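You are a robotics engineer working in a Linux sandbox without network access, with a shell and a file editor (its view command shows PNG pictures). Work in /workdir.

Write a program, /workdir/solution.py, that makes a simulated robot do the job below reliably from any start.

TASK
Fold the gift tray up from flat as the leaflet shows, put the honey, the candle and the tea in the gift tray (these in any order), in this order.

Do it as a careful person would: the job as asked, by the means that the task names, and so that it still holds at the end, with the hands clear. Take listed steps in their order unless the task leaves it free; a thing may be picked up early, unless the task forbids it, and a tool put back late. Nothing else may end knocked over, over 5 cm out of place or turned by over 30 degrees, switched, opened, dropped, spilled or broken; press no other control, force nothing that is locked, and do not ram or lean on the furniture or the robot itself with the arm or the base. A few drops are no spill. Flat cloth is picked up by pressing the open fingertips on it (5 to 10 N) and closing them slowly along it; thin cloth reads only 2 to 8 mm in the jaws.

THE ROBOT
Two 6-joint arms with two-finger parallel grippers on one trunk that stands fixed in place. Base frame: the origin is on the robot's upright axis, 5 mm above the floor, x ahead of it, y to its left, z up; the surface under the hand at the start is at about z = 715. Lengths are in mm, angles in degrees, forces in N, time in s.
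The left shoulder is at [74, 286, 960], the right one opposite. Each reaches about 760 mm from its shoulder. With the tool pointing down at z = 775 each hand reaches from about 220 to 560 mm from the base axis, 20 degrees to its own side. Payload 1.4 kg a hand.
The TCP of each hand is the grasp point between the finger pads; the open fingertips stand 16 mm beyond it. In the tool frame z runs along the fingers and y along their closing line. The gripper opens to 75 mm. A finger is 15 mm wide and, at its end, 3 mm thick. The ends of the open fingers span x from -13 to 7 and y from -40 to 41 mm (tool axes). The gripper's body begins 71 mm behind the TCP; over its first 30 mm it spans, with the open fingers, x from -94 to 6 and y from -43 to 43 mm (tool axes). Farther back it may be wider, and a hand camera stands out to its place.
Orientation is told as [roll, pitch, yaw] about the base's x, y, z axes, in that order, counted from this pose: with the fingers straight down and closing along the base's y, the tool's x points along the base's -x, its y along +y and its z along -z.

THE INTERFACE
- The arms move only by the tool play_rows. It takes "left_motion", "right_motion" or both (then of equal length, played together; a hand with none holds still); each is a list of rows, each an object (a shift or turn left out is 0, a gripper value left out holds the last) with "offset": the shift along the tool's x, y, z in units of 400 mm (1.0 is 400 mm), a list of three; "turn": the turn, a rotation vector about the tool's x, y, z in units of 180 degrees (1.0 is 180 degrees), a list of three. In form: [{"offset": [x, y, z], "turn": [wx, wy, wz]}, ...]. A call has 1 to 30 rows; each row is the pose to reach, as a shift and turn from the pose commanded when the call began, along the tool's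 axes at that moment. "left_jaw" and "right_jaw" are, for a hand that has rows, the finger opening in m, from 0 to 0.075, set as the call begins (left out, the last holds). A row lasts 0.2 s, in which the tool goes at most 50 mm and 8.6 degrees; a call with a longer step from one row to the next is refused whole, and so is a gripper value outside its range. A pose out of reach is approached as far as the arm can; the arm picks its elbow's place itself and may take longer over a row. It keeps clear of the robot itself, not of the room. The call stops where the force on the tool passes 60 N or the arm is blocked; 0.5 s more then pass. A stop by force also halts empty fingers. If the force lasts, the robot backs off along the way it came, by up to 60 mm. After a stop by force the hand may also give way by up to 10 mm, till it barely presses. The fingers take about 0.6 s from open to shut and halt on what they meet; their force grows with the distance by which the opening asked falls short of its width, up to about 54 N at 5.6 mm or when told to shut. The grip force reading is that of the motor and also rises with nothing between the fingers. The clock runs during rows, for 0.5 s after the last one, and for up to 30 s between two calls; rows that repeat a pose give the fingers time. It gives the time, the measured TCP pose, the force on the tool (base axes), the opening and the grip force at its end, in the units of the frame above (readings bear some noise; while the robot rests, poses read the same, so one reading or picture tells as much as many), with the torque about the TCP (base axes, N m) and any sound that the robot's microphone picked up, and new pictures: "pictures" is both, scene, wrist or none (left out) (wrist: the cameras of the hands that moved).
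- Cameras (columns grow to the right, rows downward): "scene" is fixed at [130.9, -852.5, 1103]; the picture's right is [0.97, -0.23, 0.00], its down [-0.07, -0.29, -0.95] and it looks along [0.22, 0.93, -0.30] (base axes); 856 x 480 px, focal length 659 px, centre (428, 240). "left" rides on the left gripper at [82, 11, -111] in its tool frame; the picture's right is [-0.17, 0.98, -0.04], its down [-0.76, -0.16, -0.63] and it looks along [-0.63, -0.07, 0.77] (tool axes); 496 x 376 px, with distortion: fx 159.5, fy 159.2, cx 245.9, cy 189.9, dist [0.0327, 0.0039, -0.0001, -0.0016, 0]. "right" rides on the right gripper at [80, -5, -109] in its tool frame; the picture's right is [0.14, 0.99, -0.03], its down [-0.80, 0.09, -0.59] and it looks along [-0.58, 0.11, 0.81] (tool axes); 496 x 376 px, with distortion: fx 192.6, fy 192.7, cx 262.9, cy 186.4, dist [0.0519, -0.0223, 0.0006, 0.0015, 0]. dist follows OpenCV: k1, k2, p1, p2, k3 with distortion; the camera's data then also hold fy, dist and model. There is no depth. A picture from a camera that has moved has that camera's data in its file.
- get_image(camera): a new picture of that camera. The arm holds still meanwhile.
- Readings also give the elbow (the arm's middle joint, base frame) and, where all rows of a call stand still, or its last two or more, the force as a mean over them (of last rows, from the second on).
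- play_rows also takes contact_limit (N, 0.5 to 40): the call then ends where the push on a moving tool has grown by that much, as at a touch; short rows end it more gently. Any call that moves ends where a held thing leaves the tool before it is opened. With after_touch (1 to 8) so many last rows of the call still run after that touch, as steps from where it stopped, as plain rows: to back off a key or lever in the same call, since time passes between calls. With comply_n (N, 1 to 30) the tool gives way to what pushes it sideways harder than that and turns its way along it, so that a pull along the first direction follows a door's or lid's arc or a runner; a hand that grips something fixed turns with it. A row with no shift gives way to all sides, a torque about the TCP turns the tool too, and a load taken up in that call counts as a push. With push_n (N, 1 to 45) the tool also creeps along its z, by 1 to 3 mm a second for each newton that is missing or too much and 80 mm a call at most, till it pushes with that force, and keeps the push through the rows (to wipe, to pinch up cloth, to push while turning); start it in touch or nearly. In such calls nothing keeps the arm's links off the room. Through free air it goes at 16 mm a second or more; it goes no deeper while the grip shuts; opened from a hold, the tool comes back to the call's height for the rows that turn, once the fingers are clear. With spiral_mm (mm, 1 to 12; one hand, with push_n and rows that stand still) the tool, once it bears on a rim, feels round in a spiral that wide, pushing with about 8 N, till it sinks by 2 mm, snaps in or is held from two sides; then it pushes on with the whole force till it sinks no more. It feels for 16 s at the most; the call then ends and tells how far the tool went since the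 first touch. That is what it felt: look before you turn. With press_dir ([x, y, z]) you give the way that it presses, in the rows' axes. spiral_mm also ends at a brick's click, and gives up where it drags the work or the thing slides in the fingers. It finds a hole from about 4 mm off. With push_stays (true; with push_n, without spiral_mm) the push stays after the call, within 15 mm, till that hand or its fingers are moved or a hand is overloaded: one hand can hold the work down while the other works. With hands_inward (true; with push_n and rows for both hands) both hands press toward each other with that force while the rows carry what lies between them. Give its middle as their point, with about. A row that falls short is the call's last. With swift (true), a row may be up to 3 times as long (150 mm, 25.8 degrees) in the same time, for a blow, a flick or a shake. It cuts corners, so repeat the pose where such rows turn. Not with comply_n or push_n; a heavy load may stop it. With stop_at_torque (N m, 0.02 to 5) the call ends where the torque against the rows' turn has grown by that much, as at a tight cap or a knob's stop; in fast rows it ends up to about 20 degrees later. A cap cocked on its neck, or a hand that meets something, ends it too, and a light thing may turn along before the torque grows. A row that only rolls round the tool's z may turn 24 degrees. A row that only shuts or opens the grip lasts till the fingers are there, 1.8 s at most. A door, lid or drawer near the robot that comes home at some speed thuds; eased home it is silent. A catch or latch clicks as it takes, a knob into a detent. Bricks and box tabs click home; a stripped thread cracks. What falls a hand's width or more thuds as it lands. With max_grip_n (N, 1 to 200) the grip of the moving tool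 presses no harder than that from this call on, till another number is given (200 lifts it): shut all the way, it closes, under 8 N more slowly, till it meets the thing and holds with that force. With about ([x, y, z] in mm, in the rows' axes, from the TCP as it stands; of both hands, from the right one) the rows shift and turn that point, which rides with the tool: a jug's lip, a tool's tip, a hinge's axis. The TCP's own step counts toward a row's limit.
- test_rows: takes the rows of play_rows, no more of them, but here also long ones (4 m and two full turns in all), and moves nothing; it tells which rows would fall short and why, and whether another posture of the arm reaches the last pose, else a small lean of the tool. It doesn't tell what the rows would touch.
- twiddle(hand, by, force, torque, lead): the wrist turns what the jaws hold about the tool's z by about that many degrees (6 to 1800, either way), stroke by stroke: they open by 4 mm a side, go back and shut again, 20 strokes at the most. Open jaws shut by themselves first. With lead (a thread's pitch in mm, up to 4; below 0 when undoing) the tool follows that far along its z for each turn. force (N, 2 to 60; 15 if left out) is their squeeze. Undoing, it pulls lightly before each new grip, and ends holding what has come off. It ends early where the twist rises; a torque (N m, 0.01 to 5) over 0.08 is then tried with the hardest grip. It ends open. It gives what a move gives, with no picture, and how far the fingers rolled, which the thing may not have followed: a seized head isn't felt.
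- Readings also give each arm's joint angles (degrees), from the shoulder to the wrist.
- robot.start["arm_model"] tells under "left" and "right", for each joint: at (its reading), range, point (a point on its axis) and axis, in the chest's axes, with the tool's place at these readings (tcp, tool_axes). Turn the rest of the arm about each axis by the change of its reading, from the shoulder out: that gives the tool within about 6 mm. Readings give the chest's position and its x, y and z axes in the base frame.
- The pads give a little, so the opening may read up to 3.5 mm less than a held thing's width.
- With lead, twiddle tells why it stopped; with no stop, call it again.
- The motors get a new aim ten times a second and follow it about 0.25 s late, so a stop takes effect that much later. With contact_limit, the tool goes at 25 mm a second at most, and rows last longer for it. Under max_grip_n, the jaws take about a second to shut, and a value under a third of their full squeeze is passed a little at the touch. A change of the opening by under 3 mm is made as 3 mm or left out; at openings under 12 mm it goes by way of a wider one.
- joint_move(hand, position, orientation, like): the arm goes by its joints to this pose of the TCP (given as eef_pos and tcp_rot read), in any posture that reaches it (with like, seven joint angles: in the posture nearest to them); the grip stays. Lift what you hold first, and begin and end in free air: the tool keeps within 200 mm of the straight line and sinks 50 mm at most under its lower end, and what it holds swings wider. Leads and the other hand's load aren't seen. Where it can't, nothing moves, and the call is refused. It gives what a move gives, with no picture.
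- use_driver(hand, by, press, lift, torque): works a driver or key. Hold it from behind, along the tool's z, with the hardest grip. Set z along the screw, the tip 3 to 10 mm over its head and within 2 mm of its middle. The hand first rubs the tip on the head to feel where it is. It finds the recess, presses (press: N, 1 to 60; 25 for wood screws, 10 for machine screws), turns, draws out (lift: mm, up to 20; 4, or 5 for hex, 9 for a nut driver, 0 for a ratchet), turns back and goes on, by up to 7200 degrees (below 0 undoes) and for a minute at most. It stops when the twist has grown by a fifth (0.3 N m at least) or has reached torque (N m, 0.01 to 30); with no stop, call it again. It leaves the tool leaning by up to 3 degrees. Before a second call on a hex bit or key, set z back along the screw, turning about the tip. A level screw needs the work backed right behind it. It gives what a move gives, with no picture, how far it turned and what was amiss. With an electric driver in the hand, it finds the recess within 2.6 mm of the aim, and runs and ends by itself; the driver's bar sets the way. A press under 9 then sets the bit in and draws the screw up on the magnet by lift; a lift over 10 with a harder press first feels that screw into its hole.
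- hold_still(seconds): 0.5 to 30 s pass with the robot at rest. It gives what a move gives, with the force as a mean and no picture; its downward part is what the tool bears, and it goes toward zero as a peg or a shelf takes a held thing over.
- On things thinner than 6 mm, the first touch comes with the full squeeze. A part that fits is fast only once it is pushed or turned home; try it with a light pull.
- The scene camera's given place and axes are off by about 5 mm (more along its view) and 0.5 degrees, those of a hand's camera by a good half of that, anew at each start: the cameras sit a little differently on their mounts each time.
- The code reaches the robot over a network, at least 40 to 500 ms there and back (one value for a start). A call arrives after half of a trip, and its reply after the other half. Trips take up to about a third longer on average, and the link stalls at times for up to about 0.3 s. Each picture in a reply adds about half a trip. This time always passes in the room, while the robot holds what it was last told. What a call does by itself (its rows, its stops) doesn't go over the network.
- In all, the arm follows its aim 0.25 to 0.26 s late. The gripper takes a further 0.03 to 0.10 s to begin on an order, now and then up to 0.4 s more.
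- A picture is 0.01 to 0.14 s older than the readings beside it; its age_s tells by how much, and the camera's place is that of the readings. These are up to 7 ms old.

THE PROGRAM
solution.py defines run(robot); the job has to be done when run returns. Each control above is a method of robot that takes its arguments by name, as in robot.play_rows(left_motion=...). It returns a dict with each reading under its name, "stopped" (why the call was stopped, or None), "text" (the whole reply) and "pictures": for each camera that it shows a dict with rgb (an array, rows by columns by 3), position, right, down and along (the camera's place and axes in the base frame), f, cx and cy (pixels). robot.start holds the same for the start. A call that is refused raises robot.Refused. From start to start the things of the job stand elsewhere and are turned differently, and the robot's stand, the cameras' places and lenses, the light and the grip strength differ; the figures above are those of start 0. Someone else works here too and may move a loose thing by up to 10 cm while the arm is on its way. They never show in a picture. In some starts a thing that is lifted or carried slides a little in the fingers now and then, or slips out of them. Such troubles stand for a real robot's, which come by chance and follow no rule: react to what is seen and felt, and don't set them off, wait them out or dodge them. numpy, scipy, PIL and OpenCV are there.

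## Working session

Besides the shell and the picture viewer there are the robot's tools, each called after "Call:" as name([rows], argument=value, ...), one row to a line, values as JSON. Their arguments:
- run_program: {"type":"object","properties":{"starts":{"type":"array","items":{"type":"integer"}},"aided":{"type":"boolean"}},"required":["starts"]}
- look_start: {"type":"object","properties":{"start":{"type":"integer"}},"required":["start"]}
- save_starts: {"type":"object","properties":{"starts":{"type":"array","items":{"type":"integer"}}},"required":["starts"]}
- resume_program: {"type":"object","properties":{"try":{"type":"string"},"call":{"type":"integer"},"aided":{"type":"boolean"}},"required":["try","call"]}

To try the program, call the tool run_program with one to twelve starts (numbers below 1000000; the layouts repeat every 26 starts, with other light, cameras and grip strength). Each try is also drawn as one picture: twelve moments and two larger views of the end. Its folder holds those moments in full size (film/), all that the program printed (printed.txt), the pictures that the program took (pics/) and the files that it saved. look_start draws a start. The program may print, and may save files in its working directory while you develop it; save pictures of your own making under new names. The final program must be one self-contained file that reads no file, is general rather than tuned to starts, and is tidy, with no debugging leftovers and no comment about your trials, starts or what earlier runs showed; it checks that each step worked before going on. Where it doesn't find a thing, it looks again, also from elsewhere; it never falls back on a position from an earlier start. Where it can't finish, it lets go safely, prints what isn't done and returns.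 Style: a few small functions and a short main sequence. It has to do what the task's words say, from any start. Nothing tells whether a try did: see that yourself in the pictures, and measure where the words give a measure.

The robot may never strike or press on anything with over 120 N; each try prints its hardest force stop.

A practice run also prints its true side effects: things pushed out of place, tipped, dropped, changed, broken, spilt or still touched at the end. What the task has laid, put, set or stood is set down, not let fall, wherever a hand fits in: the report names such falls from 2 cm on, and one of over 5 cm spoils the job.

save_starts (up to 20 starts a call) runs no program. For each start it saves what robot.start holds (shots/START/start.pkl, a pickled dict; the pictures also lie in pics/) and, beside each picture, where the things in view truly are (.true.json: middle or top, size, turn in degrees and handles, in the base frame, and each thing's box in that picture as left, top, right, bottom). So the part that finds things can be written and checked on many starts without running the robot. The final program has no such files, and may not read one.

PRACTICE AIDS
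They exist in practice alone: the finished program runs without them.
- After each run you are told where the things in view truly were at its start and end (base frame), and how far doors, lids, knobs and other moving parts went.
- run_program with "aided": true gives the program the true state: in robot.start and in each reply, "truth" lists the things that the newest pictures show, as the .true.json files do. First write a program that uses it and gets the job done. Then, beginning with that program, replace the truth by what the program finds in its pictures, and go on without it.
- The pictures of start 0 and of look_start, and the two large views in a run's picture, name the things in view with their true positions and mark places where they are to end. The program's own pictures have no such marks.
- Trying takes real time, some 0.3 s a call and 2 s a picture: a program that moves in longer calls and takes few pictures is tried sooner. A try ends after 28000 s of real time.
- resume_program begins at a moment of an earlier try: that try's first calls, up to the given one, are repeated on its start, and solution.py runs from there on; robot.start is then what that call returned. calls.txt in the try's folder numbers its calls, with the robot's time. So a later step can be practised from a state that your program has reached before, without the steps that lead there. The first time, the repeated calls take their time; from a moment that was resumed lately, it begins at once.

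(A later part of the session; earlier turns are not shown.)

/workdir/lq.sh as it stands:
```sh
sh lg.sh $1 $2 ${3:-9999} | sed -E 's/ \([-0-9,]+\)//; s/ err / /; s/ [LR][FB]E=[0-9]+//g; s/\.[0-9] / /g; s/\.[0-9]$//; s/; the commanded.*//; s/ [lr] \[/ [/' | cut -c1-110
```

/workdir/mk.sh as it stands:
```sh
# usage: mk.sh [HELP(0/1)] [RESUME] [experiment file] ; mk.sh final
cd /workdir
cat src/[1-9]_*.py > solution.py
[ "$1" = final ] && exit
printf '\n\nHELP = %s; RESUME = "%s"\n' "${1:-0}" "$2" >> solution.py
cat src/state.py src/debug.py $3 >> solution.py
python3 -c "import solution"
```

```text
truly, at the end (base frame, mm): gift tray middle [373.0, -154.0, 727.0], turned 89.0 degrees; honey middle [349.0, -105.0, 757.0], turned -12.0 degrees; gift tray inside top [369.0, -154.0, 729.0], turned 89.0 degrees; candle middle [341.0, -213.0, 766.0], turned 80.0 degrees; tea middle [392.0, -162.0, 769.0], turned 104.0 degrees; gift tray left wall top middle [371.0, -255.0, 780.0], turned to 91.0 degrees (shut 90.0, open 0.0); gift tray left outer wall middle [371.0, -258.0, 754.0], turned to 89.5 degrees (shut 90.0, open 0.0); gift tray left inner wall middle [371.0, -251.0, 754.0], turned to 88.2 degrees (shut 90.0, open 0.0); gift tray back wall middle [307.0, -153.0, 754.0], turned to 90.0 degrees (shut 90.0, open 0.0); gift tray front wall middle [439.0, -156.0, 754.0], turned to 90.2 degrees (shut 90.0, open 0.0); gift tray right wall top middle [375.0, -54.0, 780.0], turned to 89.6 degrees (shut 90.0, open 0.0); gift tray right inner wall middle [375.0, -58.0, 754.0], turned to 89.7 degrees (shut 90.0, open 0.0); gift tray right outer wall middle [375.0, -51.0, 754.0], turned to 89.5 degrees (shut 90.0, open 0.0)
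truly, parts that move: gift tray left inner wall turns from 90 (shut) to 0 (open) degrees: 0 at the start, -0.2 to 119.5 on the way, 88.2 at the end; gift tray left wall top turns from 90 (shut) to 0 (open) degrees: 0 at the start, 0 to 98.7 on the way, 91 at the end; gift tray left outer wall turns from 90 (shut) to 0 (open) degrees: 0 at the start, 0 to 90.6 on the way, 89.5 at the end; gift tray left front ear turns from 90 (shut) to 0 (open) degrees: 0 at the start, -29.2 to 150 on the way, 89.6 at the end; gift tray right back ear turns from 90 (shut) to 0 (open) degrees: 0 at the start, -59.7 to 154.9 on the way, 89.6 at the end; gift tray left back ear turns from 90 (shut) to 0 (open) degrees: 0 at the start, -59.7 to 155.2 on the way, 89.6 at the end; gift tray right outer wall turns from 90 (shut) to 0 (open) degrees: 0 at the start, 0 to 90.6 on the way, 89.5 at the end; gift tray right wall top turns from 90 (shut) to 0 (open) degrees: 0 at the start, -0.1 to 90.9 on the way, 89.6 at the end
Trying again to close both ends: the left arm fell short of a pose
Done: the tray is folded and the honey, the candle and the tea are in it.

start 67: the program ran to its end; ended at 1327 s after 685 calls; force stops 0; side effects: gift tea broken; picture: runs/123_start67/film.png
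truly, at the start (base frame, mm): gift tray middle [394.0, 14.0, 712.0], turned 54.0 degrees; honey middle [486.0, 307.0, 742.0], turned 12.0 degrees; gift tray inside top [391.0, 17.0, 714.0], turned 54.0 degrees; candle middle [384.0, -331.0, 744.0], turned 59.0 degrees; tea middle [428.0, -244.0, 746.0], turned 23.0 degrees; gift tray left front ear middle [391.0, -145.0, 712.0], turned to 0.0 degrees (shut 90.0, open 0.0); gift tray left inner wall middle [282.0, -138.0, 712.0], turned to 0.0 degrees (shut 90.0, open 0.0); gift tray left wall top middle [299.0, -115.0, 712.0], turned to 0.0 degrees (shut 90.0, open 0.0); gift tray left outer wall middle [317.0, -91.0, 712.0], turned to 0.0 degrees (shut 90.0, open 0.0); gift tray back wall middle [319.0, 69.0, 712.0], turned to 0.0 degrees (shut 90.0, open 0.0); gift tray right back ear middle [396.0, 173.0, 712.0], turned to 0.0 degrees (shut 90.0, open 0.0); gift tray left back ear middle [243.0, -36.0, 712.0], turned to 0.0 degrees (shut 90.0, open 0.0); gift tray front wall middle [469.0, -41.0, 712.0], turned to 0.0 degrees (shut 90.0, open 0.0); gift tray right outer wall middle [471.0, 119.0, 712.0], turned to 0.0 degrees (shut 90.0, open 0.0); gift tray right wall top middle [488.0, 143.0, 712.0], turned to 0.0 degrees (shut 90.0, open 0.0); gift tray right inner wall middle [506.0, 167.0, 712.0], turned to 0.0 degrees (shut 90.0, open 0.0)
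truly, at the end (base frame, mm): gift tray middle [383.0, 27.0, 712.0], turned 90.0 degrees; honey middle [356.0, 86.0, 745.0], turned 63.0 degrees; gift tray inside top [379.0, 27.0, 714.0], turned 90.0 degrees; candle middle [360.0, -26.0, 747.0], turned -144.0 degrees; tea middle [408.0, 24.0, 749.0], turned 0.0 degrees; gift tray right wall top middle [383.0, 127.0, 765.0], turned to 92.1 degrees (shut 90.0, open 0.0); gift tray right back ear middle [346.0, 127.0, 738.0], turned to 89.6 degrees (shut 90.0, open 0.0); gift tray right outer wall middle [383.0, 131.0, 739.0], turned to 89.5 degrees (shut 90.0, open 0.0); gift tray right inner wall middle [383.0, 123.0, 739.0], turned to 87.1 degrees (shut 90.0, open 0.0); gift tray left wall top middle [384.0, -73.0, 765.0], turned to 90.0 degrees (shut 90.0, open 0.0); gift tray left back ear middle [347.0, -73.0, 738.0], turned to 89.6 degrees (shut 90.0, open 0.0); gift tray left outer wall middle [384.0, -77.0, 739.0], turned to 89.5 degrees (shut 90.0, open 0.0); gift tray back wall middle [317.0, 27.0, 739.0], turned to 89.9 degrees (shut 90.0, open 0.0); gift tray left inner wall middle [384.0, -69.0, 739.0], turned to 89.2 degrees (shut 90.0, open 0.0); gift tray front wall middle [450.0, 27.0, 739.0], turned to 89.4 degrees (shut 90.0, open 0.0)
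truly, parts that move: gift tray left front ear turns from 90 (shut) to 0 (open) degrees: 0 at the start, -53.4 to 152.6 on the way, 89.6 at the end; gift tray left inner wall turns from 90 (shut) to 0 (open) degrees: 0 at the start, 0 to 119.9 on the way, 89.2 at the end; gift tray left wall top turns from 90 (shut) to 0 (open) degrees: 0 at the start, 0 to 100 on the way, 90 at the end; gift tray left outer wall turns from 90 (shut) to 0 (open) degrees: 0 at the start, 0 to 90.5 on the way, 89.5 at the end; gift tray back wall turns from 90 (shut) to 0 (open) degrees: 0 at the start, 0 to 157.1 on the way, 89.9 at the end; gift tray right back ear turns from 90 (shut) to 0 (open) degrees: 0 at the start, -66.1 to 155.5 on the way, 89.6 at the end; gift tray left back ear turns from 90 (shut) to 0 (open) degrees: 0 at the start, -66.1 to 153.1 on the way, 89.6 at the end; gift tray front wall turns from 90 (shut) to 0 (open) degrees: 0 at the start, 0 to 153.2 on the way, 89.4 at the end
Done: the tray is folded and the honey, the candle and the tea are in it.

start 68: the program ran to its end; ended at 1514 s after 762 calls; force stops 1, the hardest at 60 N; side effects: none; picture: runs/123_start68/film.png
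truly, at the start (base frame, mm): gift tray middle [337.0, -103.0, 728.0], turned -85.0 degrees; honey middle [380.0, 262.0, 756.0], turned 107.0 degrees; gift tray inside top [341.0, -102.0, 730.0], turned -85.0 degrees; candle middle [380.0, -372.0, 762.0], turned -67.0 degrees; tea middle [417.0, -445.0, 762.0], turned -172.0 degrees; gift tray left front ear middle [234.0, 18.0, 728.0], turned to 0.0 degrees (shut 90.0, open 0.0); gift tray left outer wall middle [325.0, 27.0, 728.0], turned to 0.0 degrees (shut 90.0, open 0.0); gift tray left wall top middle [322.0, 56.0, 728.0], turned to 0.0 degrees (shut 90.0, open 0.0); gift tray left inner wall middle [320.0, 86.0, 728.0], turned to 0.0 degrees (shut 90.0, open 0.0); gift tray left back ear middle [417.0, 35.0, 728.0], turned to 0.0 degrees (shut 90.0, open 0.0); gift tray front wall middle [244.0, -111.0, 728.0], turned to 0.0 degrees (shut 90.0, open 0.0); gift tray right inner wall middle [354.0, -291.0, 728.0], turned to 0.0 degrees (shut 90.0, open 0.0); gift tray right wall top middle [352.0, -262.0, 728.0], turned to 0.0 degrees (shut 90.0, open 0.0); gift tray right outer wall middle [349.0, -232.0, 728.0], turned to 0.0 degrees (shut 90.0, open 0.0); gift tray right front ear middle [258.0, -240.0, 728.0], turned to 0.0 degrees (shut 90.0, open 0.0); gift tray back wall middle [430.0, -94.0, 728.0], turned to 0.0 degrees (shut 90.0, open 0.0)
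truly, at the end (base frame, mm): gift tray middle [394.0, -63.0, 728.0], turned -89.0 degrees; honey middle [366.0, -6.0, 759.0], turned -1.0 degrees; gift tray inside top [398.0, -63.0, 730.0], turned -89.0 degrees; candle middle [366.0, -121.0, 765.0], turned -120.0 degrees; tea middle [414.0, -65.0, 765.0], turned -179.0 degrees; gift tray right wall top middle [396.0, -163.0, 781.0], turned to 93.6 degrees (shut 90.0, open 0.0); gift tray right front ear middle [359.0, -164.0, 754.0], turned to 89.6 degrees (shut 90.0, open 0.0); gift tray right outer wall middle [396.0, -166.0, 755.0], turned to 89.5 degrees (shut 90.0, open 0.0); gift tray right inner wall middle [396.0, -159.0, 755.0], turned to 85.7 degrees (shut 90.0, open 0.0); gift tray front wall middle [327.0, -64.0, 755.0], turned to 89.4 degrees (shut 90.0, open 0.0); gift tray left wall top middle [392.0, 37.0, 781.0], turned to 92.6 degrees (shut 90.0, open 0.0); gift tray left front ear middle [355.0, 37.0, 754.0], turned to 89.6 degrees (shut 90.0, open 0.0); gift tray left outer wall middle [392.0, 41.0, 755.0], turned to 89.5 degrees (shut 90.0, open 0.0); gift tray left inner wall middle [392.0, 34.0, 755.0], turned to 86.6 degrees (shut 90.0, open 0.0); gift tray back wall middle [461.0, -61.0, 755.0], turned to 89.4 degrees (shut 90.0, open 0.0)
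truly, parts that move: gift tray left front ear turns from 90 (shut) to 0 (open) degrees: 0 at the start, -11.2 to 152 on the way, 89.6 at the end; gift tray left outer wall turns from 90 (shut) to 0 (open) degrees: 0 at the start, 0 to 90.7 on the way, 89.5 at the end; gift tray left wall top turns from 90 (shut) to 0 (open) degrees: 0 at the start, 0 to 99.1 on the way, 92.6 at the end; gift tray left inner wall turns from 90 (shut) to 0 (open) degrees: 0 at the start, 0 to 108.7 on the way, 86.6 at the end; gift tray left back ear turns from 90 (shut) to 0 (open) degrees: 0 at the start, -40.5 to 148.3 on the way, 89.6 at the end; gift tray front wall turns from 90 (shut) to 0 (open) degrees: 0 at the start, 0 to 139.9 on the way, 89.4 at the end; gift tray right inner wall turns from 90 (shut) to 0 (open) degrees: 0 at the start, -0.4 to 110.5 on the way, 85.7 at the end; gift tray right wall top turns from 90 (shut) to 0 (open) degrees: 0 at the start, -0.4 to 99.8 on the way, 93.6 at the end
Trying again to fold the back wall: stopped in row 1 (right hand): the force on the tool passed its limit at 60 N (the readings are from after the stop); the commanded pose is now the measured one
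Done: the tray is folded and the honey, the candle and the tea are in it.

start 69: the program ran to its end; ended at 1296 s after 636 calls; force stops 0; side effects: none; picture: runs/123_start69/film.png
truly, at the start (base frame, mm): gift tray middle [377.0, 188.0, 724.0], turned -54.0 degrees; honey middle [223.0, 453.0, 752.0], turned 21.0 degrees; gift tray inside top [380.0, 190.0, 726.0], turned -54.0 degrees; candle middle [595.0, -94.0, 757.0], turned -149.0 degrees; tea middle [495.0, -114.0, 762.0], turned 68.0 degrees; gift tray left outer wall middle [300.0, 292.0, 724.0], turned to 0.0 degrees (shut 90.0, open 0.0); gift tray left wall top middle [282.0, 317.0, 724.0], turned to 0.0 degrees (shut 90.0, open 0.0); gift tray left front ear middle [226.0, 238.0, 724.0], turned to 0.0 degrees (shut 90.0, open 0.0); gift tray left inner wall middle [265.0, 340.0, 724.0], turned to 0.0 degrees (shut 90.0, open 0.0); gift tray left back ear middle [374.0, 346.0, 724.0], turned to 0.0 degrees (shut 90.0, open 0.0); gift tray front wall middle [302.0, 133.0, 724.0], turned to 0.0 degrees (shut 90.0, open 0.0); gift tray back wall middle [452.0, 243.0, 724.0], turned to 0.0 degrees (shut 90.0, open 0.0); gift tray right outer wall middle [454.0, 83.0, 724.0], turned to 0.0 degrees (shut 90.0, open 0.0); gift tray right front ear middle [379.0, 29.0, 724.0], turned to 0.0 degrees (shut 90.0, open 0.0); leaflet middle [609.0, 229.0, 843.0], turned -63.0 degrees; gift tray right back ear middle [527.0, 137.0, 724.0], turned to 0.0 degrees (shut 90.0, open 0.0)
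truly, at the end (base frame, mm): gift tray middle [384.0, 108.0, 724.0], turned -87.0 degrees; honey middle [364.0, 57.0, 755.0], turned -36.0 degrees; gift tray inside top [388.0, 108.0, 726.0], turned -87.0 degrees; candle middle [361.0, 167.0, 760.0], turned -81.0 degrees; tea middle [407.0, 110.0, 765.0], turned 62.0 degrees; gift tray left wall top middle [380.0, 208.0, 777.0], turned to 93.6 degrees (shut 90.0, open 0.0); gift tray left outer wall middle [380.0, 212.0, 751.0], turned to 89.5 degrees (shut 90.0, open 0.0); gift tray left inner wall middle [380.0, 205.0, 751.0], turned to 85.6 degrees (shut 90.0, open 0.0); gift tray front wall middle [318.0, 105.0, 751.0], turned to 89.7 degrees (shut 90.0, open 0.0); gift tray back wall middle [451.0, 111.0, 751.0], turned to 89.4 degrees (shut 90.0, open 0.0); leaflet middle [609.0, 229.0, 843.0], turned -63.0 degrees; gift tray right wall top middle [389.0, 8.0, 777.0], turned to 89.1 degrees (shut 90.0, open 0.0); gift tray right front ear middle [352.0, 7.0, 750.0], turned to 89.6 degrees (shut 90.0, open 0.0); gift tray right inner wall middle [389.0, 12.0, 751.0], turned to 90.1 degrees (shut 90.0, open 0.0); gift tray right outer wall middle [389.0, 5.0, 751.0], turned to 89.5 degrees (shut 90.0, open 0.0)
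truly, parts that move: gift tray left outer wall turns from 90 (shut) to 0 (open) degrees: 0 at the start, 0 to 90.5 on the way, 89.5 at the end; gift tray left wall top turns from 90 (shut) to 0 (open) degrees: 0 at the start, 0 to 99.7 on the way, 93.6 at the end; gift tray left front ear turns from 90 (shut) to 0 (open) degrees: 0 at the start, -56.5 to 153 on the way, 89.6 at the end; gift tray left inner wall turns from 90 (shut) to 0 (open) degrees: 0 at the start, -1.3 to 120.3 on the way, 85.6 at the end; gift tray left back ear turns from 90 (shut) to 0 (open) degrees: 0 at the start, -21 to 149.8 on the way, 89.6 at the end; gift tray front wall turns from 90 (shut) to 0 (open) degrees: 0 at the start, 0 to 155 on the way, 89.7 at the end; gift tray back wall turns from 90 (shut) to 0 (open) degrees: 0 at the start, 0 to 143.7 on the way, 89.4 at the end; gift tray right outer wall turns from 90 (shut) to 0 (open) degrees: 0 at the start, 0 to 90.5 on the way, 89.5 at the end
Done: the tray is folded and the honey, the candle and the tea are in it.

start 70: the program ran to its end; ended at 1872 s after 996 calls; force stops 0; side effects: none; picture: runs/123_start70/film.png
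truly, at the start (base frame, mm): gift tray middle [455.0, -126.0, 722.0], turned -123.0 degrees; honey middle [360.0, 30.0, 750.0], turned -93.0 degrees; gift tray inside top [458.0, -128.0, 724.0], turned -123.0 degrees; candle middle [347.0, -490.0, 754.0], turned 158.0 degrees; tea middle [337.0, -407.0, 760.0], turned 174.0 degrees; gift tray right inner wall middle [352.0, -285.0, 722.0], turned to 0.0 degrees (shut 90.0, open 0.0); gift tray right wall top middle [368.0, -260.0, 722.0], turned to 0.0 degrees (shut 90.0, open 0.0); gift tray right outer wall middle [384.0, -235.0, 722.0], turned to 0.0 degrees (shut 90.0, open 0.0); gift tray right back ear middle [462.0, -284.0, 722.0], turned to 0.0 degrees (shut 90.0, open 0.0); gift tray right front ear middle [307.0, -185.0, 722.0], turned to 0.0 degrees (shut 90.0, open 0.0); gift tray back wall middle [533.0, -176.0, 722.0], turned to 0.0 degrees (shut 90.0, open 0.0); gift tray front wall middle [376.0, -75.0, 722.0], turned to 0.0 degrees (shut 90.0, open 0.0); gift tray left front ear middle [448.0, 33.0, 722.0], turned to 0.0 degrees (shut 90.0, open 0.0); gift tray left inner wall middle [557.0, 33.0, 722.0], turned to 0.0 degrees (shut 90.0, open 0.0)
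truly, at the end (base frame, mm): gift tray middle [398.0, -128.0, 722.0], turned -91.0 degrees; honey middle [373.0, -79.0, 753.0], turned -135.0 degrees; gift tray inside top [402.0, -128.0, 724.0], turned -91.0 degrees; candle middle [373.0, -181.0, 757.0], turned -97.0 degrees; tea middle [415.0, -133.0, 763.0], turned -76.0 degrees; gift tray right wall top middle [396.0, -228.0, 775.0], turned to 93.7 degrees (shut 90.0, open 0.0); gift tray right outer wall middle [396.0, -231.0, 749.0], turned to 89.5 degrees (shut 90.0, open 0.0); gift tray right inner wall middle [396.0, -224.0, 749.0], turned to 85.6 degrees (shut 90.0, open 0.0); gift tray front wall middle [331.0, -127.0, 749.0], turned to 89.9 degrees (shut 90.0, open 0.0); gift tray back wall middle [464.0, -129.0, 749.0], turned to 89.4 degrees (shut 90.0, open 0.0); gift tray left wall top middle [399.0, -28.0, 775.0], turned to 93.4 degrees (shut 90.0, open 0.0); gift tray left inner wall middle [399.0, -31.0, 749.0], turned to 85.8 degrees (shut 90.0, open 0.0); gift tray left outer wall middle [399.0, -24.0, 749.0], turned to 89.5 degrees (shut 90.0, open 0.0)
truly, parts that move: gift tray right inner wall turns from 90 (shut) to 0 (open) degrees: 0 at the start, -0.2 to 113 on the way, 85.6 at the end; gift tray right wall top turns from 90 (shut) to 0 (open) degrees: 0 at the start, 0 to 100 on the way, 93.7 at the end; gift tray right outer wall turns from 90 (shut) to 0 (open) degrees: 0 at the start, 0 to 90.5 on the way, 89.5 at the end; gift tray right back ear turns from 90 (shut) to 0 (open) degrees: 0 at the start, -55.7 to 149.6 on the way, 89.6 at the end; gift tray right front ear turns from 90 (shut) to 0 (open) degrees: 0 at the start, -26 to 155.1 on the way, 89.6 at the end; gift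 tray back wall turns from 90 (shut) to 0 (open) degrees: 0 at the start, 0 to 153.9 on the way, 89.4 at the end; gift tray front wall turns from 90 (shut) to 0 (open) degrees: 0 at the start, 0 to 147.8 on the way, 89.9 at the end; gift tray left front ear turns from 90 (shut) to 0 (open) degrees: 0 at the start, -32.9 to 153.8 on the way, 89.6 at the end
Trying again to close both ends: the right hand is held up above the place where it is to press
Done: the tray is folded and the honey, the candle and the tea are in it.
```

```bash
cd /workdir; ls runs/123_start67 runs/123_start65; tail -45 runs/123_start67/calls.txt | cut -c1-220
```

```text
runs/123_start65:
calls.txt
film
film.png
pics
printed.txt
solution.py

runs/123_start67:
calls.txt
film
film.png
pics
printed.txt
solution.py
641 1262.7 s play_rows
642 1264.5 s play_rows
643 1265.7 s play_rows
644 1266.8 s play_rows
645 1267.9 s play_rows
646 1269.1 s play_rows
647 1270.3 s play_rows
648 1271.5 s play_rows
649 1273.2 s play_rows
650 1274.3 s play_rows
651 1275.5 s play_rows
652 1276.6 s play_rows
653 1277.8 s play_rows
654 1278.9 s play_rows
655 1280.1 s play_rows
656 1281.3 s play_rows
657 1282.6 s play_rows
658 1283.5 s play_rows
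659 1284.7 s play_rows
660 1285.8 s play_rows
661 1288.4 s play_rows
662 1292.2 s play_rows
663 1292.5 s get_image
664 1297.0 s play_rows
665 1299.0 s play_rows
666 1300.1 s play_rows
667 1301.3 s play_rows
668 1302.5 s play_rows
669 1304.4 s play_rows
670 1306.0 s play_rows
671 1308.7 s play_rows
672 1311.2 s play_rows
673 1311.4 s get_image
674 1312.0 s get_image
675 1313.2 s joint_move
676 1314.4 s play_rows
677 1315.3 s joint_move
678 1316.5 s play_rows
679 1317.4 s joint_move
680 1318.4 s joint_move
681 1319.6 s play_rows
682 1320.6 s joint_move
683 1321.7 s play_rows
684 1322.7 s joint_move
685 1327.3 s play_rows
```

View /workdir/runs/123_start65/film.png

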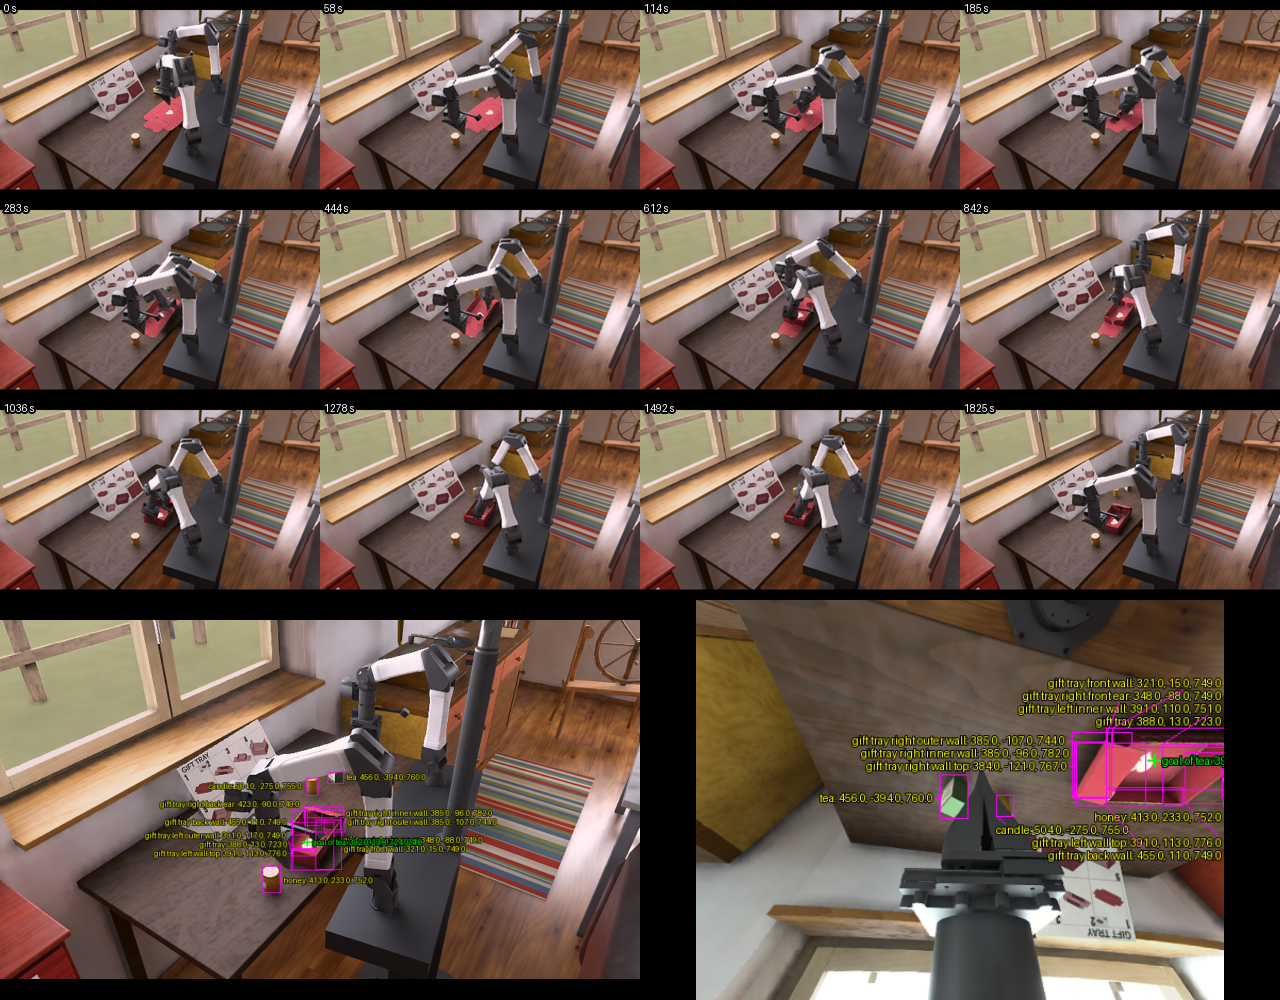

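```bash
cd /workdir && sh mk.sh 0 && ls dev && cat dev/exp_pack.py && cat dev/exp_again.py
```

```text
core.py
debug.py
e.py
e1.py
e10.py
e11.py
e12.py
e13.py
e14.py
e15.py
e16.py
e2.py
e3.py
e4.py
e5.py
e6.py
e7.py
e8.py
e9.py
exp_again.py
exp_ends.py
exp_loop.py
exp_pack.py
exp_seat.py
exp_topple.py
exp_wall.py
exp_wall3.py
exp_wall4.py
exp_walls.py
exp_wring.py
flat.py
lib0.py
model.py
p1.py
p2.py
plan.py
vis0.py
def experiment(b):
    pack(b); withdraw(b)
_astride = astride
def astride(H, x, y, z, *a): return _astride(H, x + DX, y, z + DZ * (z > 8), *a)
def experiment(b):
    outer = 'right outer' if b.tray.curl('right outer') > 10 and b.tray.angles['right outer'] < 72 else 'left outer'
    try: work(b, plan_end, outer)
    except Setback as e: print('Trying', e)
```

Call:
run_program(starts=[65,67], aided=true)

```text
start 65: the program ran to its end; ended at 1638 s after 977 calls; force stops 0; side effects: none; picture: runs/124_start65/film.png
truly, at the start (base frame, mm): gift tray middle [333.0, -120.0, 723.0], turned -105.0 degrees; honey middle [413.0, 233.0, 752.0], turned 98.0 degrees; gift tray inside top [337.0, -121.0, 724.0], turned -105.0 degrees; candle middle [504.0, -275.0, 755.0], turned 85.0 degrees; tea middle [456.0, -394.0, 760.0], turned -35.0 degrees; gift tray left front ear middle [277.0, 28.0, 723.0], turned to 0.0 degrees (shut 90.0, open 0.0); gift tray left outer wall middle [366.0, 6.0, 723.0], turned to 0.0 degrees (shut 90.0, open 0.0); gift tray left wall top middle [373.0, 35.0, 723.0], turned to 0.0 degrees (shut 90.0, open 0.0); gift tray left inner wall middle [381.0, 63.0, 723.0], turned to 0.0 degrees (shut 90.0, open 0.0); gift tray front wall middle [243.0, -97.0, 723.0], turned to 0.0 degrees (shut 90.0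, open 0.0); gift tray right back ear middle [389.0, -269.0, 723.0], turned to 0.0 degrees (shut 90.0, open 0.0); gift tray right wall top middle [293.0, -275.0, 723.0], turned to 0.0 degrees (shut 90.0, open 0.0); gift tray right inner wall middle [285.0, -303.0, 723.0], turned to 0.0 degrees (shut 90.0, open 0.0); gift tray right outer wall middle [300.0, -246.0, 723.0], turned to 0.0 degrees (shut 90.0, open 0.0); gift tray left back ear middle [454.0, -18.0, 723.0], turned to 0.0 degrees (shut 90.0, open 0.0); gift tray right front ear middle [211.0, -222.0, 723.0], turned to 0.0 degrees (shut 90.0, open 0.0)
truly, at the end (base frame, mm): gift tray middle [390.0, 19.0, 723.0], turned -92.0 degrees; honey middle [413.0, 233.0, 752.0], turned 98.0 degrees; gift tray inside top [394.0, 19.0, 724.0], turned -92.0 degrees; candle middle [504.0, -275.0, 755.0], turned 85.0 degrees; tea middle [456.0, -394.0, 760.0], turned -35.0 degrees; gift tray left wall top middle [393.0, 119.0, 775.0], turned to 92.7 degrees (shut 90.0, open 0.0); gift tray left front ear middle [356.0, 120.0, 748.0], turned to 89.6 degrees (shut 90.0, open 0.0); gift tray left outer wall middle [393.0, 122.0, 749.0], turned to 89.5 degrees (shut 90.0, open 0.0); gift tray right wall top middle [386.0, -116.0, 768.0], turned to 46.9 degrees (shut 90.0, open 0.0); gift tray left inner wall middle [393.0, 115.0, 749.0], turned to 86.5 degrees (shut 90.0, open 0.0); gift tray right inner wall middle [386.0, -92.0, 781.0], turned to 58.6 degrees (shut 90.0, open 0.0); gift tray right outer wall middle [386.0, -101.0, 744.0], turned to 52.1 degrees (shut 90.0, open 0.0); gift tray right front ear middle [349.0, -82.0, 748.0], turned to 86.9 degrees (shut 90.0, open 0.0); gift tray right back ear middle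 [424.0, -84.0, 748.0], turned to 87.3 degrees (shut 90.0, open 0.0); gift tray front wall middle [323.0, 21.0, 749.0], turned to 89.5 degrees (shut 90.0, open 0.0); gift tray back wall middle [456.0, 17.0, 749.0], turned to 89.9 degrees (shut 90.0, open 0.0)
truly, parts that move: gift tray left front ear turns from 90 (shut) to 0 (open) degrees: 0 at the start, -62 to 153 on the way, 89.6 at the end; gift tray left outer wall turns from 90 (shut) to 0 (open) degrees: 0 at the start, 0 to 90.6 on the way, 89.5 at the end; gift tray left wall top turns from 90 (shut) to 0 (open) degrees: 0 at the start, 0 to 99.3 on the way, 92.7 at the end; gift tray left inner wall turns from 90 (shut) to 0 (open) degrees: 0 at the start, 0 to 110.8 on the way, 86.5 at the end; gift tray front wall turns from 90 (shut) to 0 (open) degrees: 0 at the start, 0 to 155.6 on the way, 89.5 at the end; gift tray right back ear turns from 90 (shut) to 0 (open) degrees: 0 at the start, -50.8 to 154.8 on the way, 87.3 at the end; gift tray right wall top turns from 90 (shut) to 0 (open) degrees: 0 at the start, 0 to 100.5 on the way, 46.9 at the end; gift tray right inner wall turns from 90 (shut) to 0 (open) degrees: 0 at the start, -1.4 to 112.5 on the way, 58.6 at the end
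Trying again to fold the front wall: stopped in row 8 (right hand): the arm was blocked; the commanded pose is now the measured one
Trying again to close both ends: the right hand is held up above the place where it is to press
Not done: could not close both ends; the steps after it are left undone.
END calls 977 time 1637.6 cpu 116

start 67: the program ran to its end; ended at 1354 s after 692 calls; force stops 0; side effects: gift tea broken; picture: runs/124_start67/film.png
truly, at the start (base frame, mm): gift tray middle [394.0, 14.0, 712.0], turned 54.0 degrees; honey middle [486.0, 307.0, 742.0], turned 12.0 degrees; gift tray inside top [391.0, 17.0, 714.0], turned 54.0 degrees; candle middle [384.0, -331.0, 744.0], turned 59.0 degrees; tea middle [428.0, -244.0, 746.0], turned 23.0 degrees; gift tray left front ear middle [391.0, -145.0, 712.0], turned to 0.0 degrees (shut 90.0, open 0.0); gift tray left inner wall middle [282.0, -138.0, 712.0], turned to 0.0 degrees (shut 90.0, open 0.0); gift tray left wall top middle [299.0, -115.0, 712.0], turned to 0.0 degrees (shut 90.0, open 0.0); gift tray left outer wall middle [317.0, -91.0, 712.0], turned to 0.0 degrees (shut 90.0, open 0.0); gift tray back wall middle [319.0, 69.0, 712.0], turned to 0.0 degrees (shut 90.0, open 0.0); gift tray right back ear middle [396.0, 173.0, 712.0], turned to 0.0 degrees (shut 90.0, open 0.0); gift tray left back ear middle [243.0, -36.0, 712.0], turned to 0.0 degrees (shut 90.0, open 0.0); gift tray front wall middle [469.0, -41.0, 712.0], turned to 0.0 degrees (shut 90.0, open 0.0); gift tray right outer wall middle [471.0, 119.0, 712.0], turned to 0.0 degrees (shut 90.0, open 0.0); gift tray right wall top middle [488.0, 143.0, 712.0], turned to 0.0 degrees (shut 90.0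, open 0.0); gift tray right inner wall middle [506.0, 167.0, 712.0], turned to 0.0 degrees (shut 90.0, open 0.0)
truly, at the end (base frame, mm): gift tray middle [381.0, 22.0, 712.0], turned 88.0 degrees; honey middle [359.0, 76.0, 745.0], turned -128.0 degrees; gift tray inside top [377.0, 23.0, 714.0], turned 88.0 degrees; candle middle [355.0, -30.0, 747.0], turned -136.0 degrees; tea middle [397.0, 25.0, 749.0], turned 118.0 degrees; gift tray right wall top middle [384.0, 123.0, 765.0], turned to 93.6 degrees (shut 90.0, open 0.0); gift tray right back ear middle [347.0, 124.0, 738.0], turned to 89.6 degrees (shut 90.0, open 0.0); gift tray right outer wall middle [384.0, 126.0, 739.0], turned to 89.5 degrees (shut 90.0, open 0.0); gift tray right inner wall middle [384.0, 119.0, 739.0], turned to 85.6 degrees (shut 90.0, open 0.0); gift tray left wall top middle [378.0, -78.0, 765.0], turned to 89.4 degrees (shut 90.0, open 0.0); gift tray left back ear middle [341.0, -76.0, 738.0], turned to 89.6 degrees (shut 90.0, open 0.0); gift tray left outer wall middle [378.0, -81.0, 739.0], turned to 89.5 degrees (shut 90.0, open 0.0); gift tray left inner wall middle [378.0, -74.0, 739.0], turned to 89.8 degrees (shut 90.0, open 0.0); gift tray back wall middle [315.0, 25.0, 739.0], turned to 89.8 degrees (shut 90.0, open 0.0); gift tray front wall middle [448.0, 20.0, 739.0], turned to 89.4 degrees (shut 90.0, open 0.0)
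truly, parts that move: gift tray left front ear turns from 90 (shut) to 0 (open) degrees: 0 at the start, -57.2 to 154.7 on the way, 89.6 at the end; gift tray left inner wall turns from 90 (shut) to 0 (open) degrees: 0 at the start, -0.1 to 119.4 on the way, 89.8 at the end; gift tray left wall top turns from 90 (shut) to 0 (open) degrees: 0 at the start, 0 to 99.9 on the way, 89.4 at the end; gift tray left outer wall turns from 90 (shut) to 0 (open) degrees: 0 at the start, 0 to 90.5 on the way, 89.5 at the end; gift tray back wall turns from 90 (shut) to 0 (open) degrees: 0 at the start, 0 to 157.1 on the way, 89.8 at the end; gift tray right back ear turns from 90 (shut) to 0 (open) degrees: 0 at the start, -66.3 to 155 on the way, 89.6 at the end; gift tray left back ear turns from 90 (shut) to 0 (open) degrees: 0 at the start, -66.3 to 152.5 on the way, 89.6 at the end; gift tray front wall turns from 90 (shut) to 0 (open) degrees: 0 at the start, 0 to 154.3 on the way, 89.4 at the end
Done: the tray is folded and the honey, the candle and the tea are in it.
END calls 692 time 1353.9 cpu 107
```

```bash
cd /workdir && awk '/STEP pack/{c++} c>=3' runs/124_start67/log.txt | sed -E 's/ [A-Z]{2,3}=[-0-9+]+//g; s/ [HC]=[-0-9,]+//g' | cut -c1-150 | head -45; cat g18.py; cat lr.sh
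```

```text
#643 t1269 STEP pack
   .644 r [  42 -266  115] err [-2  0 -1] F [ 2  1 -1] w 73.8 g 0.0 (381,22,-2) T=46,-263,-2,0
#645 refit True tea (428,-244,23) d[ 5.3 -0.4 -0.3] size[1.2 1.6 0.4] r0.0 yaw2 tilt0
   .646 r [  39 -268  114] err [-2  0 -1] F [ 3  1 -1] w 73.8 g 0.0 (381,22,-2) T=46,-263,-2,0
   .647 r [  38 -268   73] err [-3  0 -2] F [0 1 2] w 73.8 g 0.1 (381,22,-2) T=46,-263,-2,0
#648 refit True tea (428,-244,23) d[ 4.2 -0.3 -0.3] size[1.2 1.6 0.4] r0.0 yaw2 tilt0
   .649 r [  37 -268   73] err [-3  0 -3] F [ 4  0 -1] w 73.8 g 0.1 (381,22,-2) T=46,-263,-2,0
   .650 r [  48 -262   31] err [-2  1 -1] F [-3 -2  1] w 73.8 g 0.0 (381,22,-2) T=46,-263,-2,0
   .651 r [  53 -261   32] err [2 2 0] F [-4 -1  1] w 73.8 g 0.1 (381,22,-2) T=46,-263,-2,0
   .652 r [  51 -261   32] err [0 2 0] F [ 2  1 -1] w 73.8 g 0.0 (381,22,-2) T=46,-263,-2,0
   .653 r [  49 -264   30] err [-2 -1 -2] F [ 4  0 -1] w 73.8 g 0.1 (381,22,-2) T=46,-263,-2,0
   .654 r [  49 -265   30] err [-2 -2 -2] F [ 1  0 -1] w 69.9 g 0.1 (381,22,-2) T=46,-263,-2,0
   .655 r [  49 -265   30] err [-2 -2 -2] F [ 3  0 -2] w 65.8 g 0.0 (381,22,-2) T=46,-263,-2,0
   .656 r [  49 -265   30] err [-2 -2 -2] F [ 1 -1 -1] w 62.9 g 0.1 (381,22,-2) T=46,-263,-2,0
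   .657 r [  49 -265   30] err [-1 -2 -2] F [ 3  1 -1] w 59.0 g 0.0 (381,22,-2) T=46,-263,-2,0
   .658 r [  49 -265   30] err [-1 -2 -2] F [1 1 0] w 55.9 g 0.0 (381,22,-2) T=46,-263,-2,0
   .659 r [  49 -265   30] err [-1 -2 -2] F [ 2  1 -1] w 52.0 g 0.2 (381,22,-2) T=46,-263,-2,0
   .660 r [  49 -265   30] err [-1 -2 -2] F [ 2  1 -1] w 48.9 g 0.1 (381,22,-2) T=46,-263,-2,0
   .661 r [  49 -265   30] err [-1 -2 -2] F [ 2  1 -1] w 46.0 g 0.0 (381,22,-2) T=46,-263,-2,0
   .662 r [  49 -265   30] err [-1 -2 -2] F [ 2  1 -2] w 42.9 g 0.1 (381,22,-2) T=46,-263,-2,0
   .663 r [  49 -265   30] err [-1 -2 -2] F [ 1  1 -1] w 39.8 g 0.0 (381,22,-2) T=46,-263,-2,0
   .664 r [  49 -265   30] err [-1 -2 -2] F [ 2  0 -3] w 37.2 g 1.5 (381,22,-2) T=46,-263,-2,0
#665 TEXT heard: crack
#665 TEXT stopped in row 2 (right hand): the held thing left the tool; the commanded pose is now the measured one
   .666 r [  49 -263   31] err [-1  0 -1] F [ 0 -2 -1] w 34.1 g 0.1 (381,22,-2) T=46,-263,-2,0
   .666 r [  49 -263   31] err [-1  0 -1] F [ 0 -2 -1] w 34.1 g 0.1 (381,22,-2) T=46,-263,-2,0
   .667 r [  50 -262   31] err [-1  1 -1] F [ 0  0 -2] w 30.2 g 0.0 (381,22,-2) T=46,-263,-2,0
   .668 r [  50 -262   31] err [-1  1 -1] F [ 0  1 -1] w 27.8 g 10.4 (381,22,-2) T=46,-262,-2,0
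   .669 r [  38 -268  115] err [-2  0 -1] F [ 0  0 -1] w 27.8 g 10.4 (381,22,-2) T=34,-265,81,0
   .670 r [ 23  -1 108] err [-2 -1 -4] F [-4 -4 -1] w 27.8 g 10.4 (381,22,-2) T=26,-3,72,1
#671 track (381,22,-2) d[1.4 1.9 1.9] 2.2 tilt0
   .672 r [ 21  -2 108] err [-2 -3 -4] F [-5 -5 -1] w 27.8 g 10.6 (381,22,-2) T=18,3,72,1
   .673 r [21 -2 48] err [-2 -2 -5] F [0 0 0] w 27.8 g 10.7 (381,22,-2) T=16,1,12,1
   .674 r [21  0 46] err [-2 -1 -7] F [ 4  3 -1] w 27.8 g 10.6 (381,22,-2) T=16,2,10,1
   .675 r [23  1 53] err [-1  1  0] F [ 1  0 -1] w 27.8 g 10.4 (381,22,-2) T=18,3,17,0
   .676 r [21 -2 38] err [-3 -2  3] F [-1 -1  4] w 28.1 g 11.1 (381,22,-2) T=15,1,2,1
   .677 r [22  0 28] err [-1 -1 -7] F [2 2 0] w 55.9 g 0.0 (381,22,-2) T=15,1,2,0
   .678 r [ 25   3 121] err [1 2 4] F [-1 -1 -2] w 55.9 g 0.0 (381,22,-2) T=15,1,2,0
   .679 r [ -1 -31 128] err [-1 -1 -2] F [-5 -4  0] w 0.0 g 41.6 (381,22,-2) T=15,1,2,0
#680 track (381,22,-2) d[ 3.3 -3.4  2.2] 1.7 tilt0
#681 refit True honey (359,76,-128) d[ 0.1 -3.6  0.9] size[0.  0.  0.6] r-0.9 yaw0 tilt0
#681 refit True candle (355,-30,-136) d[ 3.8 -5.6 -0.5] size[ 0.   0.  -1.8] r0.2 yaw0 tilt0
#681 refit True tea (397,25,118) d[ 6.3 -6.9  1.6] size[1.2 1.6 0.4] r0.0 yaw19 tilt0
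   .683 l [-105  310  208] err [ 0 -1  0] F [0 1 1] w 0.0 g 38.9 (381,22,-2) T=13,7,1,0
   .685 l [-105  310  208] err [0 0 0] F [1 0 1] w 0.0 g 39.5 (381,22,-2) T=13,7,1,0
# top/inner angles through each fresh end stroke
import sys,re,glob
for d in sorted(sum([glob.glob('runs/%s_start*'%n) for n in sys.argv[1:]],[])):
    A={}; cur=None; out=[]
    for l in open(d+'/log.txt'):
        m=re.search(r"PLAN.* (\w+)_stroke \['(left|right) outer'",l)
        if 'PLAN' in l:
            if cur: out.append(cur)
            cur=None
            if m and m[1]=='end':
                e=m[2][0].upper(); cur=dict(e=e,s=[A.get(e+k,0) for k in 'OTI'],mx=0,c=0,n=l.split()[0])
        if l.startswith(' .') or l.startswith('  .') or re.match(r'\s*\.\d',l):
            for k,v in re.findall(r'([LR][OTI])=(-?\d+)',l): A[k]=int(v)
            if cur and not cur['c'] and A.get(cur['e']+'I',0)<105 and not cur.get('z'): cur['mx']=max(cur['mx'],A.get(cur['e']+'T',0))
            if cur and A.get(cur['e']+'I',0)>=105: cur['z']=1
        if cur and 'click' in l: cur['c']+=l.count('click')
    if cur: out.append(cur)
    print(d[5:].replace('_start','.'),' | '.join('%s%s %d%s'%(c['e'],tuple(c['s']),c['mx'],' OK' if c['c'] else '') for c in out[:4]).replace(', ',','))
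sh lq.sh "$@" | grep -E '[LR][OTI]=|TEXT|PLAN|Trying' | grep -v track | sed -E 's/\] \[[-0-9 ]+\]/]/' | cut -c1-100
```

```bash
cd /workdir && grep -E "STEP|PLAN|track|Trying|click" runs/124_start65/log.txt | awk '/outer/{c=1} c' | sed -E 's/ [LR][FB]E=[-0-9+]+//g; s/ d\[[^]]*\]//; s/ tilt0//' | cut -c1-150 | awk '/track/{l=$0; next} {if(l) print l; l=""; print}' | sed -E 's/[0-9.]+ [lr] hold_stroke \[\] \+ //'
```

```text
#374 t705 STEP left outer
#374 t705 PLAN 1.0 l nudge_stroke ['left outer', 0, 90, 0, 8]
#396 track (386,-61,-1) 1.0 FW=90+0 BW=89+1 LT=36+1
#396 t739 STEP left outer
#396 t739 PLAN 0.4 l end_stroke ['left outer', 90, -10, 35]
#448 track (386,-61,-1) 1.2 FW=88-2 BW=86+4 LO=89+0 LT=75+14 LI=103+2
#448 t819 STEP left outer
#448 t819 PLAN 1.0 l seat_stroke ['left outer', 0, 0]
#454 track (386,-61,-1) 0.2 FW=88-1 BW=86+1 LO=89+0 LT=76+14 LI=102-4
#462 TEXT heard: click, click
#467 track (386,-61,-1) 0.7 FW=88-2 BW=87+2 LO=89+0 LT=95-5 LI=85+21
#467 t855 STEP right outer
#467 t855 PLAN 1.0 r nudge_stroke ['right outer', 10, -90, 10, 8]
#489 track (386,-61,-1) 0.2 FW=88+0 BW=88+3 LO=89+0 LT=93-4 LI=85+4 RT=1-1 RI=-1+1
#489 t893 STEP right outer
#489 t893 PLAN 0.9 r nudge_stroke ['right outer', 0, -90, 10, 8]
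#500 track (386,-61,-1) -0.0 FW=88+0 BW=88+3 LO=89+0 LT=93-4 LI=85+4 RT=1-1 RI=-1+1
#500 t913 STEP right outer
#500 t913 PLAN 0.5 r nudge_stroke ['right outer', 10, -90, 0, 8]
#513 track (386,-61,-1) -0.0 FW=88+0 BW=88+3 LO=89+0 LT=93-4 LI=85+4 RO=9-9 RT=34+1
#513 t936 STEP right outer
#513 t936 PLAN 1.0 r end_stroke ['right outer', -90, 20, 35]
#529 track (386,-61,-1) 0.1 FW=88-1 BW=88+4 LO=89+0 LT=93-4 LI=85+4 RT=34+1
Trying again to close both ends: the right hand is held up above the place where it is to press
#558 track (386,-61,-1) 0.4 FW=88-2 BW=87+5 LO=89+0 LT=93-3 LI=86+4 RO=48-2 RT=49+14 RI=13-13
#558 t1006 STEP right outer
#558 t1006 PLAN 1.0 l grip_stroke ['front wall', 0, -90, 0]
#574 track (389,19,-2) 1.0 FW=88-2 BW=87+7 LO=89+0 LT=93-3 LI=86+4 RO=47+5 RT=49+14 RI=13-13
#574 t1048 PLAN 0.7 r force_stroke ['right outer', -90, 0, 28, 24, 39]
#619 track (389,19,-2) 0.8 FW=88-2 BW=88+5 LO=89+0 LT=93-3 LI=86+4 RO=51-2 RT=57+32 RI=32-32
#629 t1128 STEP right outer
#629 t1128 PLAN 0.8 r force_stroke ['right outer', -90, 0, 28, 24, 39]
#675 track (389,19,-2) 0.9 FW=88-2 BW=88+4 LO=89+0 LT=93-3 LI=86+4 RO=52+2 RT=58-52 RI=32+58
#675 t1193 STEP right outer
#675 t1193 PLAN 0.8 r force_stroke ['right outer', -90, 0, 28, 24, 39]
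#709 track (390,19,-2) 1.2 FW=88-2 BW=88+5 LO=89+0 LT=93-3 LI=86+4 RO=52-1 RT=58-12 RI=33+19
#719 t1255 STEP right outer
#719 t1255 PLAN 0.7 r force_stroke ['right outer', -90, 0, 28, 24, 43]
#765 track (390,19,-2) 1.1 FW=88-2 BW=88+4 LO=89+0 LT=93-3 LI=86+4 RO=52+0 RT=58-14 RI=41+20
#765 t1320 STEP right outer
#765 t1320 PLAN 0.7 r force_stroke ['right outer', -90, 0, 28, 24, 43]
#800 track (390,19,-2) 1.2 FW=88-2 BW=89+4 LO=89+0 LT=92-3 LI=86+4 RO=52-1 RT=58-12 RI=42+19
#800 t1373 STEP right outer
#800 t1373 PLAN 0.7 r force_stroke ['right outer', -90, 0, 28, 24, 36]
#835 track (390,19,-2) 1.1 FW=88-2 BW=89+4 LO=89+0 LT=92-3 LI=86+4 RO=52-2 RT=58+0 RI=46+11
#835 t1424 STEP right outer
#835 t1424 PLAN 0.7 r force_stroke ['right outer', -90, 0, 28, 24, 36]
#869 track (390,19,-2) 1.1 FW=88-2 BW=89+4 LO=89+0 LT=92-3 LI=86+4 RO=52-2 RT=58-2 RI=46+11
#869 t1474 STEP right outer
#869 t1474 PLAN 0.8 r force_stroke ['right outer', -90, 0, 28, 24, 46]
#904 track (390,19,-2) 1.0 FW=89-3 BW=90+5 LO=89+0 LT=92-3 LI=86+4 RO=52-2 RT=58-3 RI=46+13
#904 t1524 STEP right outer
#904 t1524 PLAN 0.4 r force_stroke ['right outer', -90, 0, 42, 24, 39]
#939 track (390,19,-2) 1.1 FW=89-3 BW=90+5 LO=89+0 LT=92-3 LI=86+4 RO=52-2 RT=48+27 RI=56-25
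#939 t1574 STEP right outer
#939 t1574 PLAN 0.4 r force_stroke ['right outer', -90, 0, 42, 24, 43]
```

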